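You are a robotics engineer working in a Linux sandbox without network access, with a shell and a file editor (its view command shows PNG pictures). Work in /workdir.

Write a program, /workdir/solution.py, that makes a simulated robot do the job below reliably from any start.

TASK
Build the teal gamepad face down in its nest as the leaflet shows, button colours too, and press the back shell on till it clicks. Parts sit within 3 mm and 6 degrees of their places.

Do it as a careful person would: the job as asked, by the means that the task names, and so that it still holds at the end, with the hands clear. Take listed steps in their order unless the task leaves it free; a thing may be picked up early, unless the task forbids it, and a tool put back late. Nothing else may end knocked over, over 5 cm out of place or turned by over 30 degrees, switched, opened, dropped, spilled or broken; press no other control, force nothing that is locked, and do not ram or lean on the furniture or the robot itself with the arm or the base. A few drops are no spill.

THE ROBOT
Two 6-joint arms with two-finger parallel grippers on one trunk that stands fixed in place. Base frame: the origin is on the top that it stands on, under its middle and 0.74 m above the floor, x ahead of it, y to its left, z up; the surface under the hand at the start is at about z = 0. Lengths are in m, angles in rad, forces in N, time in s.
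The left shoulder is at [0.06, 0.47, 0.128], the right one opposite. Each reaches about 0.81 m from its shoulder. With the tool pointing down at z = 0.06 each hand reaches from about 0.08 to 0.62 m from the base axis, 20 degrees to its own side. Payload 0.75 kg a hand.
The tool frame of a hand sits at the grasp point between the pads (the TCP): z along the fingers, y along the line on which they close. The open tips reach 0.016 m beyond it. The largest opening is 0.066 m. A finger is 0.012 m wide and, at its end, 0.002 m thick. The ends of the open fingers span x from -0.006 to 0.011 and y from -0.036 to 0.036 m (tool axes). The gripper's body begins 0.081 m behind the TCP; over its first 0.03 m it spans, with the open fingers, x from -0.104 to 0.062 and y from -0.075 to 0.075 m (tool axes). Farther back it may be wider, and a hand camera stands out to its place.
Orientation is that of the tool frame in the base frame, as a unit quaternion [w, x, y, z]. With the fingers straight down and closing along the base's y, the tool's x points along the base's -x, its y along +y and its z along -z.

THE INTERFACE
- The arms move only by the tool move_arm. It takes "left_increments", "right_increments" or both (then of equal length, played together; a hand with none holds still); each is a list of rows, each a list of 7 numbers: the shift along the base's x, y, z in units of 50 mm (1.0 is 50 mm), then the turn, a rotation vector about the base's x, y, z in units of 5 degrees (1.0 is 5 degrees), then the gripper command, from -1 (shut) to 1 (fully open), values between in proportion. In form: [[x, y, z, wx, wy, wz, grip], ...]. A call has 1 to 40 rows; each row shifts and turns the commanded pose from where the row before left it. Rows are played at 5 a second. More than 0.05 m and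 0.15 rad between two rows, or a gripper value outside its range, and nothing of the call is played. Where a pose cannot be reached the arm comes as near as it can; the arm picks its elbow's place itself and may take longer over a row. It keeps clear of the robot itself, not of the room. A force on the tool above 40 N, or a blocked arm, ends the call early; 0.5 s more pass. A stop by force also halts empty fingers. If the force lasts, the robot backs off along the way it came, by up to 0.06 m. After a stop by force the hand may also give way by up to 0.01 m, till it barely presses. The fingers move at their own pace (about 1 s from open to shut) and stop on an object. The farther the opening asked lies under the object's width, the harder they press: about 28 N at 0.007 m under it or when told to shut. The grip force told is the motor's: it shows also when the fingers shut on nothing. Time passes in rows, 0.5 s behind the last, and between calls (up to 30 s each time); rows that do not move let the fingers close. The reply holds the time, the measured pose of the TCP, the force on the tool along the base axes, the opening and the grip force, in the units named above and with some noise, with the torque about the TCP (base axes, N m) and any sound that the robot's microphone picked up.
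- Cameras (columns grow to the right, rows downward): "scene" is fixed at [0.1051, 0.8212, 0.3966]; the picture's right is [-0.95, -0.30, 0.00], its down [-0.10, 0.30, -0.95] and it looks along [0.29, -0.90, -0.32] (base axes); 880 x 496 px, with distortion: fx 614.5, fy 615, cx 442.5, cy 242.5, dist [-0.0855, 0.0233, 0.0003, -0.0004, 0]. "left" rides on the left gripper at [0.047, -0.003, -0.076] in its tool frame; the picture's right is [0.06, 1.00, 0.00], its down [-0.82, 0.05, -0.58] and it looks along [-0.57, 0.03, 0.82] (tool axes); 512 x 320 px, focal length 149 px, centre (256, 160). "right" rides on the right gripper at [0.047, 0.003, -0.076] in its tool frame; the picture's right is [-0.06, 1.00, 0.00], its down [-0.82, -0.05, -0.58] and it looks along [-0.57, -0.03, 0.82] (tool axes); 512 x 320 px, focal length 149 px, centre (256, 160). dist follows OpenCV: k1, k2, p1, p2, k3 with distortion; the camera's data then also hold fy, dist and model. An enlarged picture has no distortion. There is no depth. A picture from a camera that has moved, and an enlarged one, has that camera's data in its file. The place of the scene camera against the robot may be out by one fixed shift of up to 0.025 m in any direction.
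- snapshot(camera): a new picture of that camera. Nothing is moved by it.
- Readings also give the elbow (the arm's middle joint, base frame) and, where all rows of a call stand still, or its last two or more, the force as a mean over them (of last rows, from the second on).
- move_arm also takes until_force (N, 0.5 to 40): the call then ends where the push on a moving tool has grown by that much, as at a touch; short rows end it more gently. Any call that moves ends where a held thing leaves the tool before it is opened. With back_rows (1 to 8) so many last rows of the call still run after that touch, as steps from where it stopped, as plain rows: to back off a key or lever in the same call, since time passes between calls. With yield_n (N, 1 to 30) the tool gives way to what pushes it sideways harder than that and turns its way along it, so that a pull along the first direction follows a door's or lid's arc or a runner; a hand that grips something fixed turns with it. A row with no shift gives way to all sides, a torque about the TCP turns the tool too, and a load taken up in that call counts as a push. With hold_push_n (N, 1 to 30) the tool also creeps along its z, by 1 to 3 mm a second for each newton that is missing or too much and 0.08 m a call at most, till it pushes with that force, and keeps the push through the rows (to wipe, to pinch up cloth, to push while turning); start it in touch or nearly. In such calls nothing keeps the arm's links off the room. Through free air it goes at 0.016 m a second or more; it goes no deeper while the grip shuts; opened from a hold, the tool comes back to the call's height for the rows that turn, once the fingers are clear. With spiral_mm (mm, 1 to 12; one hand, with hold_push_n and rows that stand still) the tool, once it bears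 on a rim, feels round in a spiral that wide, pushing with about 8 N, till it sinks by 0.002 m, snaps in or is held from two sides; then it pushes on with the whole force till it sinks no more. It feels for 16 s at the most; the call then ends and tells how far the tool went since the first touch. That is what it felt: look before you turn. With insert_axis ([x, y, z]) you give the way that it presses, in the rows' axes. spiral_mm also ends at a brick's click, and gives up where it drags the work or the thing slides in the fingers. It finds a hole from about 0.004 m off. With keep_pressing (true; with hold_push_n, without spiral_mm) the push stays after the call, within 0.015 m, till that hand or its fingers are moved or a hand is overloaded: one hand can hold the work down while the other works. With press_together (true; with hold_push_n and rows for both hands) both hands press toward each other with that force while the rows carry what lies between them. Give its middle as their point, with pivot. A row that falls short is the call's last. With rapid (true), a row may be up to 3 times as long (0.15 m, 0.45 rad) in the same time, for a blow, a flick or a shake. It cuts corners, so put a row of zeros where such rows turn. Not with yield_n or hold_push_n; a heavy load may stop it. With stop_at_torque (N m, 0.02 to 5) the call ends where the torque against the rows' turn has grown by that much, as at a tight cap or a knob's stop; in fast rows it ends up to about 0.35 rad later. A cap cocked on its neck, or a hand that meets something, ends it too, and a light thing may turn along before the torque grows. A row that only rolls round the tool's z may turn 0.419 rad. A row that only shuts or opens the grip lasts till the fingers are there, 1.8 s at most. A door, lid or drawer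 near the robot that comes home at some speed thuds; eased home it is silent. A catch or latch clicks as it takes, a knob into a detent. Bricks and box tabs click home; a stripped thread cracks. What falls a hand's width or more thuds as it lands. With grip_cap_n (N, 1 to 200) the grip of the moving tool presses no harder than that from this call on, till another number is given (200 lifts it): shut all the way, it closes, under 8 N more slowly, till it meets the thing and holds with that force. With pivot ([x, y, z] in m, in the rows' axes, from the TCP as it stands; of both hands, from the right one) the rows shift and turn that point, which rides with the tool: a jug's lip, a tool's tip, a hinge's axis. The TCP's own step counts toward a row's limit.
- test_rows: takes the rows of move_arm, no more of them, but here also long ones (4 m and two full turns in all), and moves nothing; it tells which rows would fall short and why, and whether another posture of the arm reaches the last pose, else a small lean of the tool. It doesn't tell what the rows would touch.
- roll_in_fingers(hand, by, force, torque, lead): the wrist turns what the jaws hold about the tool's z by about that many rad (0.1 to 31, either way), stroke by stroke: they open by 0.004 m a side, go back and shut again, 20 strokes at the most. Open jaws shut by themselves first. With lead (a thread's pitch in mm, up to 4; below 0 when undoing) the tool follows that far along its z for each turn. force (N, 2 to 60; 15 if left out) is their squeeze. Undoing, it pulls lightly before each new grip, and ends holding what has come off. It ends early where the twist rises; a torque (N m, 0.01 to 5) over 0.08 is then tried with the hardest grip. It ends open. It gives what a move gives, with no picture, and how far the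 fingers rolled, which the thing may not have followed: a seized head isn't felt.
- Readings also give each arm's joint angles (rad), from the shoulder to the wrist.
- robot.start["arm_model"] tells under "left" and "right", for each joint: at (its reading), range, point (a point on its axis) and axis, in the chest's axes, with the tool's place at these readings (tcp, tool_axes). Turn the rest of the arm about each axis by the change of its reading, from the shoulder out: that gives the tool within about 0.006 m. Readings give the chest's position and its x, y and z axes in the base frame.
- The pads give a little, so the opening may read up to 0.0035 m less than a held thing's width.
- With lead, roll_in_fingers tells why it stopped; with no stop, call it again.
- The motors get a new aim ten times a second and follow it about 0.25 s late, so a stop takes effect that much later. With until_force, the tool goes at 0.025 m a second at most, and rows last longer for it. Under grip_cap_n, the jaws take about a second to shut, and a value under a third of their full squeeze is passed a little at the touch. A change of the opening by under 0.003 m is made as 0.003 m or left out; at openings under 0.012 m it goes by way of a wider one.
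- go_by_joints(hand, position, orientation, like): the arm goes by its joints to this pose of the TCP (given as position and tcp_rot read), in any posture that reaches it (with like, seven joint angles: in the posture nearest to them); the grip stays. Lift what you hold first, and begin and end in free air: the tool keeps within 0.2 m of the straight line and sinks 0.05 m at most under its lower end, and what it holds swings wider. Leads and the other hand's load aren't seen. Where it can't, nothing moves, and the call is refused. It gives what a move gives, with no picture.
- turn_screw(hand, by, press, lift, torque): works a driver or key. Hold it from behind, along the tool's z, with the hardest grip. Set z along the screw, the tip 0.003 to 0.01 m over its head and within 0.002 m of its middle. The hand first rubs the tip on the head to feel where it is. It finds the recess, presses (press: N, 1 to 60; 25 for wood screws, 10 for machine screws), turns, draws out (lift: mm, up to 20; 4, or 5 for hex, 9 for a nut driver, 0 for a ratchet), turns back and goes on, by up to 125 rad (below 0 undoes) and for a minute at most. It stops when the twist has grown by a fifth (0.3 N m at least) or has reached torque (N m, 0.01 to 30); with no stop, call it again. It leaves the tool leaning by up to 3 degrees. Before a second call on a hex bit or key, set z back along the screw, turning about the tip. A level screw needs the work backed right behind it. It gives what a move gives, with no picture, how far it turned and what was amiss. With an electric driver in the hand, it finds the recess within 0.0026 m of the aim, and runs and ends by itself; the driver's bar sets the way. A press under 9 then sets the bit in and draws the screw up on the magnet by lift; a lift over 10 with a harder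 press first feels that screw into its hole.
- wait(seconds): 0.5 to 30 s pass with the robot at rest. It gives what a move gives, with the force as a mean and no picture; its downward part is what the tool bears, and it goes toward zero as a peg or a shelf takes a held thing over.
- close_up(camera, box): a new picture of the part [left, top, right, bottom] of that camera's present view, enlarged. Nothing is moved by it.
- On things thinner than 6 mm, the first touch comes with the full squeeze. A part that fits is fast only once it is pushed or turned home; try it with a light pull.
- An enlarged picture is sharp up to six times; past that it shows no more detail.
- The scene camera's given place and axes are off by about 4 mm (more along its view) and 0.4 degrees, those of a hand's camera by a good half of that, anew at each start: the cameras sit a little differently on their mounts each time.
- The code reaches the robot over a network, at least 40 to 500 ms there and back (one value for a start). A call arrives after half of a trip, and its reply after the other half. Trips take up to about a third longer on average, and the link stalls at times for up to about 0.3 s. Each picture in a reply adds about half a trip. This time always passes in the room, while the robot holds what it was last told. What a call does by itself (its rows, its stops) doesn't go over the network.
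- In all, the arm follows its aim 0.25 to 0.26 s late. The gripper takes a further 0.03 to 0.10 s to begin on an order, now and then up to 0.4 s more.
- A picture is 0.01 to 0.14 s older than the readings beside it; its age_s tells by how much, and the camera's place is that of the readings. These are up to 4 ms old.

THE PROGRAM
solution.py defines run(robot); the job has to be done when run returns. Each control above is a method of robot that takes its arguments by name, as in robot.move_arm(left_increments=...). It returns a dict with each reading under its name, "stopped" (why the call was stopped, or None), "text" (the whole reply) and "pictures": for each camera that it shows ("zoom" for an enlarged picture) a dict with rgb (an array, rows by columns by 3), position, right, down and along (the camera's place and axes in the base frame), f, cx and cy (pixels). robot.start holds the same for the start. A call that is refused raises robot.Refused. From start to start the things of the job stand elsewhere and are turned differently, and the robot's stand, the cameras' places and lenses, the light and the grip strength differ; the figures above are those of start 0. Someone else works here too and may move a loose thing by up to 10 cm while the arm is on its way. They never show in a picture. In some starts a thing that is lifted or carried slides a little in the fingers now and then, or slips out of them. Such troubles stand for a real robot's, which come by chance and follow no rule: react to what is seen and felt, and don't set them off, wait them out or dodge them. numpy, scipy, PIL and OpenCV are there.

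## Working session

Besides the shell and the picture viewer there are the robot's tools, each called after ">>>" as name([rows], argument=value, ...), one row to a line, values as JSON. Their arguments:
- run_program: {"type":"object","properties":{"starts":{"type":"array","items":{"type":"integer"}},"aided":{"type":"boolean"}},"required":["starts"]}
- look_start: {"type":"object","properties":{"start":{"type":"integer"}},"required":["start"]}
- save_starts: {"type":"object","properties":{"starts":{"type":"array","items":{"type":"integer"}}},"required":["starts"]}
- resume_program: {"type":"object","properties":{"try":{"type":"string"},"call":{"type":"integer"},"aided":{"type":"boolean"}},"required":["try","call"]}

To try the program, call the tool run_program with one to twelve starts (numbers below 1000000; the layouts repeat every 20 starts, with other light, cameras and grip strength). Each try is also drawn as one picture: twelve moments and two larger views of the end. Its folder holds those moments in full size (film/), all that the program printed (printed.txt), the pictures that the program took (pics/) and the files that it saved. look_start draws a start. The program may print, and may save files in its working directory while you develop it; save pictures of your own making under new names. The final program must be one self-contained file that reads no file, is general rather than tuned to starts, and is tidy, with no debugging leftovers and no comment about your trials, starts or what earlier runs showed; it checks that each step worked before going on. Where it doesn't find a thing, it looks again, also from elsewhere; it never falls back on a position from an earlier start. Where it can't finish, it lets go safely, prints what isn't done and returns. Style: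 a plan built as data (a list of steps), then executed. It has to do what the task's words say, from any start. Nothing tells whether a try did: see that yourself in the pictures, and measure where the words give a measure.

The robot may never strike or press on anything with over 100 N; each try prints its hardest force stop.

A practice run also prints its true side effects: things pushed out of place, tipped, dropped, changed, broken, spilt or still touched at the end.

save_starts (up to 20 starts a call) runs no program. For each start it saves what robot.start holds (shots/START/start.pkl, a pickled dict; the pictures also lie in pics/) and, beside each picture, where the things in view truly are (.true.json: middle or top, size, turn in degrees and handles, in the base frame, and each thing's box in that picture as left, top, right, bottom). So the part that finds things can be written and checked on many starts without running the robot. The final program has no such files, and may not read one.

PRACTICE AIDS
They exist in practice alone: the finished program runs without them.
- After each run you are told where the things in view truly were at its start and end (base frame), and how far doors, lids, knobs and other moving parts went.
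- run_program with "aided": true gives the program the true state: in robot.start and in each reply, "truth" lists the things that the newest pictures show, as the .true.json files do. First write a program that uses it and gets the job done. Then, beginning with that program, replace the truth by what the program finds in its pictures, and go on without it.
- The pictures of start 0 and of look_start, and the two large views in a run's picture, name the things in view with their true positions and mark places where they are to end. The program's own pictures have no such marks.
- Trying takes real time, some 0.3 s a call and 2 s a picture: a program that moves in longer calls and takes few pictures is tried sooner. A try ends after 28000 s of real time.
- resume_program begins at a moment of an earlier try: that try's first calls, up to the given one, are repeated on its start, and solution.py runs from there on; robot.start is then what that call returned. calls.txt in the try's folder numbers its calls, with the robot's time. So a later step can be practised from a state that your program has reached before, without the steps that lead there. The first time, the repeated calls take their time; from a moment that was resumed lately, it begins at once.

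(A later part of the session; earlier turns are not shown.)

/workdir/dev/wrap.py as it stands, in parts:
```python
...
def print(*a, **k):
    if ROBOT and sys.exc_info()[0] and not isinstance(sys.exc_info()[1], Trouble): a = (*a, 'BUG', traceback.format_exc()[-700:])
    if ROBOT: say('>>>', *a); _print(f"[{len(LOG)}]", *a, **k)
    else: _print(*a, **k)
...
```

View /workdir/v/a.png

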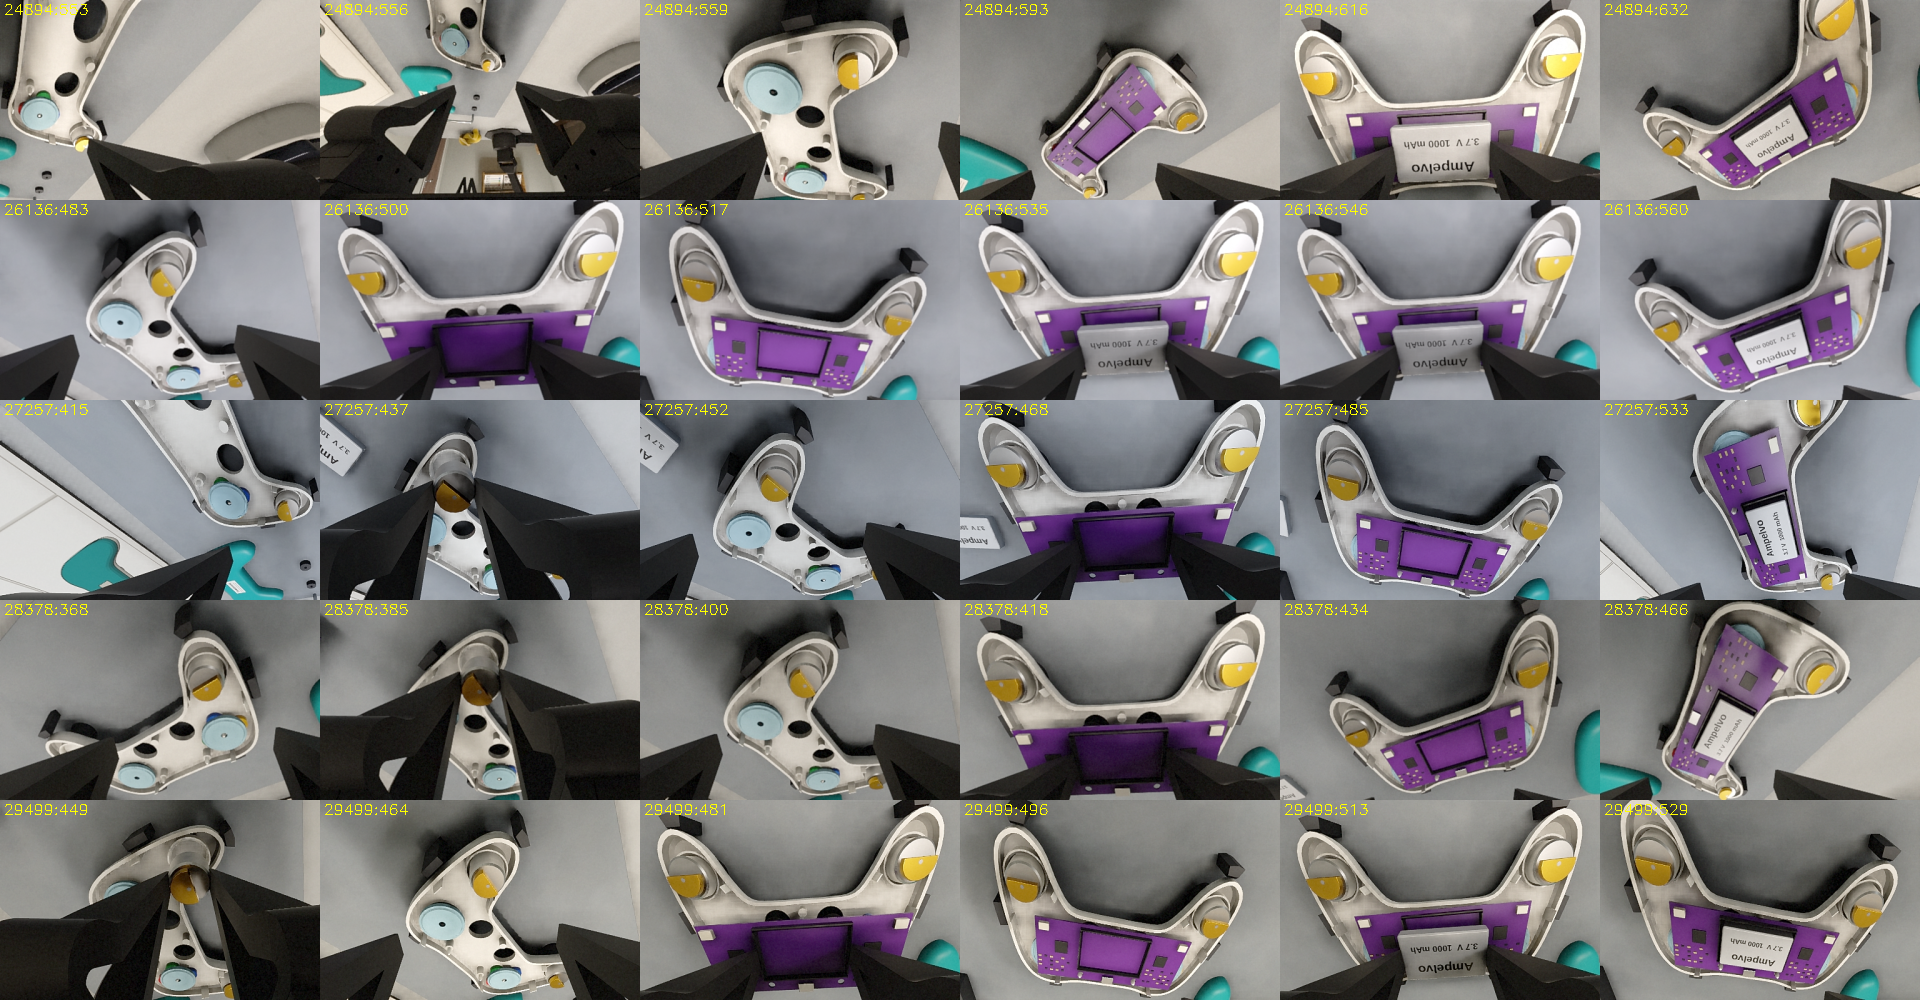

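```bash
cd /workdir; ls shots | head -30; python3 - <<'E'
import json,glob
seen={}
for f in sorted(glob.glob('/workdir/shots/12/**/*.true.json',recursive=True)):
    d=json.load(open(f))
    things=d if isinstance(d,list) else d.get('things',d)
    for t in things:
        print(f.split('/')[-1][:10], {k:v for k,v in t.items() if k!='box'} if isinstance(t,dict) else t)
    break
E
python3 - <<'E'
import sys,glob,cv2,numpy as np,os
rows=[]
for run in sorted(glob.glob('/workdir/runs/043_*')):
    ns=sorted(int(os.path.basename(f).split('_')[0]) for f in glob.glob(f'{run}/pics/*_zoom.png'))
    firsts=[n for n in ns if n+1 in ns and n-1 not in ns and n>95]
    print(run[-5:],firsts)
E
```

```text
0
1
10
1000
1001
1002
1003
1004
1005
1006
1007
1008
1009
1010
1011
1012
1013
1014
1015
1016
1017
1018
1019
1020
1021
1022
1023
1024
1025
1026
000_left.t {'name': 'red pad button', 'centre': [0.393, -0.027, 0.013], 'size': [0.014, 0.014, 0.013], 'yaw': 6.0, 'tilt': 0, 'foot_top_z': [0.006, 0.019]}
000_left.t {'name': 'yellow pad button', 'centre': [0.363, -0.15, 0.013], 'size': [0.014, 0.014, 0.013], 'yaw': -146.0, 'tilt': 0, 'foot_top_z': [0.006, 0.019]}
000_left.t {'name': 'blue pad button', 'centre': [0.475, -0.138, 0.013], 'size': [0.014, 0.014, 0.013], 'yaw': 41.0, 'tilt': 0, 'foot_top_z': [0.006, 0.019]}
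000_left.t {'name': 'green pad button', 'centre': [0.491, -0.082, 0.006], 'size': [0.014, 0.014, 0.013], 'yaw': -74.0, 'tilt': 79, 'foot_top_z': [-0.004, 0.017]}
000_left.t {'name': 'direction cross', 'centre': [0.234, 0.124, 0.014], 'size': [0.03, 0.03, 0.017], 'yaw': 102.0, 'tilt': 0, 'foot_top_z': [0.006, 0.023]}
000_left.t {'name': 'contact pad', 'centre': [0.305, 0.14, 0.016], 'size': [0.035, 0.033, 0.004], 'yaw': -90.0, 'tilt': 0, 'foot_top_z': [0.014, 0.018]}
000_left.t {'name': 'contact pad', 'centre': [0.305, 0.2, 0.016], 'size': [0.035, 0.033, 0.004], 'yaw': -90.0, 'tilt': 0, 'foot_top_z': [0.014, 0.018]}
000_left.t {'name': 'main board', 'centre': [0.43, -0.235, 0.022], 'size': [0.12, 0.048, 0.031], 'yaw': -90.0, 'tilt': 0, 'foot_top_z': [0.007, 0.038]}
000_left.t {'name': 'flat battery', 'centre': [0.345, -0.265, 0.011], 'size': [0.05, 0.03, 0.009], 'yaw': -90.0, 'tilt': 0, 'foot_top_z': [0.006, 0.015]}
000_left.t {'name': 'upright rumble motor', 'centre': [0.345, -0.185, 0.017], 'size': [0.022, 0.022, 0.021], 'yaw': -90.0, 'tilt': 0, 'foot_top_z': [0.006, 0.027]}
000_left.t {'name': 'upright rumble motor', 'centre': [0.247, -0.28, 0.017], 'size': [0.022, 0.022, 0.021], 'yaw': -128.0, 'tilt': 0, 'foot_top_z': [0.006, 0.027]}
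000_left.t {'name': 'teal back shell', 'centre': [0.416, 0.145, 0.015], 'size': [0.165, 0.103, 0.018], 'yaw': -90.0, 'tilt': 0, 'foot_top_z': [0.006, 0.024]}
000_left.t {'name': 'front shell', 'centre': [0.328, -0.05, 0.032], 'size': [0.165, 0.103, 0.02], 'yaw': -90.0, 'tilt': 0, 'foot_top_z': [0.022, 0.042]}
000_left.t {'name': 'grey work board', 'centre': [0.35, -0.05, 0.022], 'size': [0.62, 0.26, 0.043], 'yaw': -90.0, 'tilt': 0, 'foot_top_z': [0.0, 0.044]}
000_left.t {'name': 'teal gamepad leaflet', 'centre': [0.614, -0.08, 0.133], 'size': [0.42, 0.193, 0.265], 'yaw': -93.0, 'tilt': 0, 'foot_top_z': [0.0, 0.265]}
000_left.t {'name': 'blue jack plug', 'centre': [0.438, -0.476, 0.006], 'size': [0.012, 0.012, 0.05], 'yaw': -90.0, 'tilt': 90, 'foot_top_z': [0.0, 0.012]}
20410 [105, 115, 128, 147, 164, 183, 193, 208, 227, 239, 298, 311, 329, 344, 359, 377, 392, 427, 465, 497, 515, 529, 532, 535]
21531 [106, 120, 132, 150, 162, 179, 193, 211, 223, 270, 285, 303, 315, 333, 345, 408, 427, 445, 459, 476, 490, 529, 532, 535, 538, 581]
22652 [107, 124, 135, 148, 166, 176, 221, 237, 263, 276, 294, 307, 326, 341, 358, 371, 389, 403, 438, 470]
23773 [96, 112, 158, 174, 222, 235, 268, 281, 300, 313, 330, 346, 362, 379, 423, 460, 474, 480, 496, 509, 544, 576]
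24894 [104, 118, 137, 153, 170, 183, 203, 214, 243, 256, 269, 283, 293, 305, 334, 337, 341, 345, 380, 394, 412, 429, 447, 464, 479, 494, 511, 524, 553, 556, 559, 593, 616, 632]
25015 [106, 120, 139, 152, 170, 181, 194, 216, 227, 248, 260, 278, 293, 310, 324, 400, 415, 433, 449, 484, 519]
26136 [101, 114, 132, 146, 164, 179, 195, 243, 254, 300, 310, 324, 338, 355, 371, 386, 405, 418, 437, 451, 469, 483, 500, 517, 535, 546, 560]
27257 [101, 111, 125, 138, 152, 173, 187, 205, 218, 234, 247, 274, 290, 308, 323, 342, 354, 415, 437, 452, 468, 485, 533]
28378 [97, 111, 129, 143, 161, 173, 193, 207, 253, 266, 284, 298, 317, 333, 350, 368, 385, 400, 418, 434, 466]
29499 [108, 122, 133, 151, 162, 175, 192, 202, 212, 225, 237, 257, 270, 319, 332, 350, 362, 386, 399, 416, 431, 449, 464, 481, 496, 513, 529]
```

```bash
cd /workdir; python3 - <<'E'
import cv2,numpy as np
pick={20410:(298,311),21531:(285,303),22652:(276,294),23773:(313,330),24894:(394,412),25015:(260,278),26136:(338,355),27257:(290,308),28378:(266,284),29499:(332,350)}
ims=[]
for s,ns in pick.items():
    for n in ns:
        im=cv2.imread(f'runs/043_start{s}/pics/{n:03d}_zoom.png'); im=(255*(im/255)**0.7).astype(np.uint8)
        im=cv2.resize(im,(448,280),interpolation=cv2.INTER_AREA); cv2.putText(im,f'{s}:{n}',(3,14),0,0.5,(0,255,255),1); ims.append(im)
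cv2.imwrite('v/a.png',np.vstack([np.hstack(ims[k:k+4]) for k in range(0,20,4)]))
E
python3 - <<'E'
import json,glob
names={}
for f in glob.glob('/workdir/shots/12/**/*.true.json',recursive=True):
    d=json.load(open(f)); things=d if isinstance(d,list) else d.get('things',d)
    for t in things: names[(t['name'],tuple(t['centre']))]=t['size']
for k,v in sorted(names.items()): print(k,v)
E
```

```text
('blue jack plug', (0.438, -0.476, 0.006)) [0.012, 0.012, 0.05]
('blue pad button', (0.475, -0.138, 0.013)) [0.014, 0.014, 0.013]
('contact pad', (0.305, 0.14, 0.016)) [0.035, 0.033, 0.004]
('contact pad', (0.305, 0.2, 0.016)) [0.035, 0.033, 0.004]
('direction cross', (0.234, 0.124, 0.014)) [0.03, 0.03, 0.017]
('flat battery', (0.345, -0.265, 0.011)) [0.05, 0.03, 0.009]
('front shell', (0.328, -0.05, 0.032)) [0.165, 0.103, 0.02]
('green pad button', (0.491, -0.082, 0.006)) [0.014, 0.014, 0.013]
('grey work board', (0.35, -0.05, 0.022)) [0.62, 0.26, 0.043]
('main board', (0.43, -0.235, 0.022)) [0.12, 0.048, 0.031]
('red pad button', (0.393, -0.027, 0.013)) [0.014, 0.014, 0.013]
('teal back shell', (0.416, 0.145, 0.015)) [0.165, 0.103, 0.018]
('teal gamepad leaflet', (0.614, -0.08, 0.133)) [0.42, 0.193, 0.265]
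('upright rumble motor', (0.247, -0.28, 0.017)) [0.022, 0.022, 0.021]
('upright rumble motor', (0.345, -0.185, 0.017)) [0.022, 0.022, 0.021]
('yellow pad button', (0.363, -0.15, 0.013)) [0.014, 0.014, 0.013]
```

View /workdir/v/a.png

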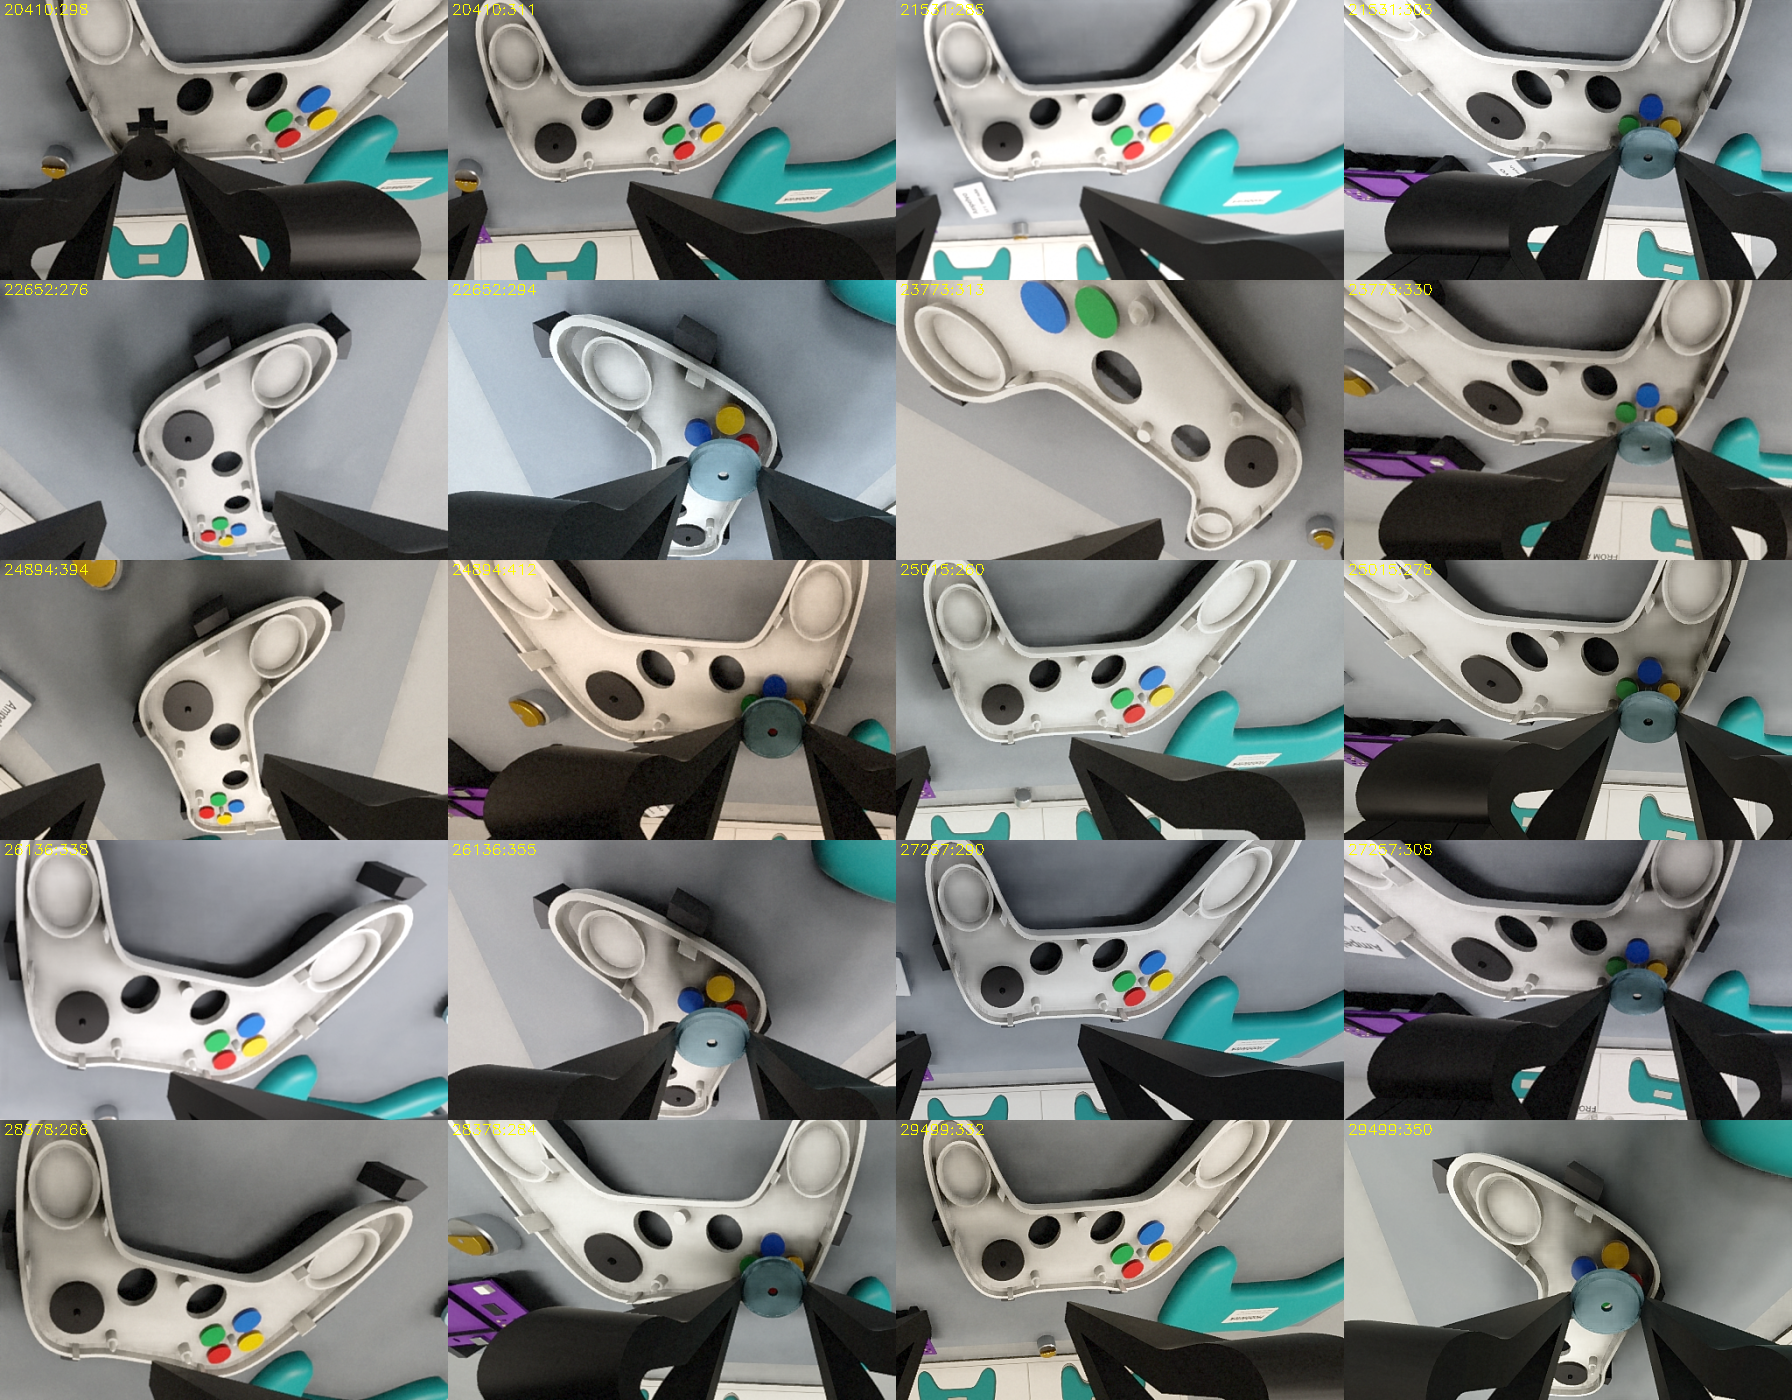

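View /workdir/runs/043_start22652/pics/371_zoom.png

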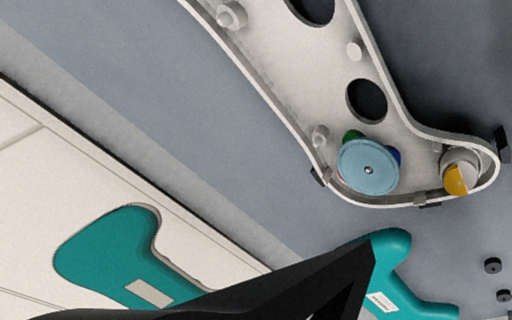

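```bash
cd /workdir; python3 - <<'E'
import cv2,numpy as np
ims=[]
for s,n in ((24894,225),(24894,240),(24894,244),(24894,257),(24894,377),(24894,381)):
    im=cv2.imread(f'runs/043_start{s}/pics/{n:03d}_zoom.png'); im=(255*(im/255)**0.5).astype(np.uint8)
    cv2.putText(im,f'{s}:{n}',(3,14),0,0.5,(0,255,255),1); ims.append(im)
cv2.imwrite('v/a.png',np.vstack([np.hstack(ims[k:k+3]) for k in range(0,6,3)]))
E
ls dev src; cat dev/build.sh; grep -n "lifted" src/*; cat runs/043_start24894/printed.txt
```

```text
dev:
a1.py
a2.py
a3.py
a4.py
an1.py
an2.py
an3.py
ba.pkl
ba.py
base0.py
build.sh
dr.py
dsh.py
dv.py
dvm.py
e1.py
e10.py
e2.py
e3.py
e4.py
e5.py
e6.py
e7.py
e8.py
e9.py
e_tmp.py
ed.py
exp_hand.py
hid.py
ins.py
j1.py
j10.py
j2.py
j3.py
j4.py
j5.py
j6.py
j7.py
j8.py
j9.py
kin.py
lv.py
mf.py
mf1.py
mf2.py
mf3.py
near.py
old_p6.py
pf.py
q.py
q1.py
rect.py
replay.py
res.py
res.sh
seg.sh
sh.py
show.py
src_015
src_018
src_019
src_021
src_024
src_026
src_034
src_035
src_040
src_041
st.py
t1.py
t10.py
t11.py
t12.py
t13.py
t14.py
t15.py
t16.py
t17.py
t18.py
t19.py
t2.py
t20.py
t21.py
t22.py
t23.py
t24.py
t25.py
t26.py
t27.py
t28.py
t29.py
t3.py
t30.py
t31.py
t32.py
t33.py
t34.py
t35.py
t36.py
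t37.py
t38.py
t4.py
t5.py
t6.py
t7.py
t8.py
t9.py
wrap.py
x1.py
x2.py
x3.py
x4.py
x5.py
x_drop.py
x_stress.py

src:
p1_geometry.py
p2_models.py
p3_vision.py
p4_arms.py
p5_planning.py
p6_bench.py
p7_job.py
#!/bin/bash
# build.sh [experiment.py]  -> dev solution ; build.sh final -> clean solution
cd /workdir
if [ "$1" = final ]; then cat src/p*.py > solution.py; else cat src/p*.py dev/wrap.py $1 > solution.py; fi
python3 -m py_compile solution.py && rm -rf __pycache__
src/p2_models.py:111:def cross_model(lifted):
src/p2_models.py:112:    """A disc on four arms; the arms stand out from their shadow only once it is lifted."""
src/p2_models.py:118:    if lifted:
src/p5_planning.py:171:    lifted: Model = None        # its looks in the hand, if they differ
src/p5_planning.py:223:                      pose_of((*CROSS_HOLE, FLOOR - STEM_LENGTH)), lifted=cross_model(True)))
src/p6_bench.py:204:        pose = spun_like(pose, part.pose) if part.lifted else view.right_way_round(model, pose, part.fallen)
src/p7_job.py:259:        if part.lifted:
src/p7_job.py:300:        """Find how a part is turned that shows this only when lifted, and plan its carry anew."""
src/p7_job.py:306:        fits = [refine(part.lifted, start, view, FINE[2:], belief(start, 0.5, (1, 1, 4)))
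The leaflet shows: {'far': 'red', 'left': 'yellow', 'near': 'blue', 'right': 'green'}
Trouble: the cross does not go into its place.
Trouble: the right arm was stopped in row 14 (right hand): the held thing left the tool.
Trouble: neither hand can take the cross on from where it is.
Trouble: neither hand can take the cross on from where it is.
Trouble: the right arm was stopped in row 16 (right hand): the held thing left the tool.
The back shell has clicked home.
```

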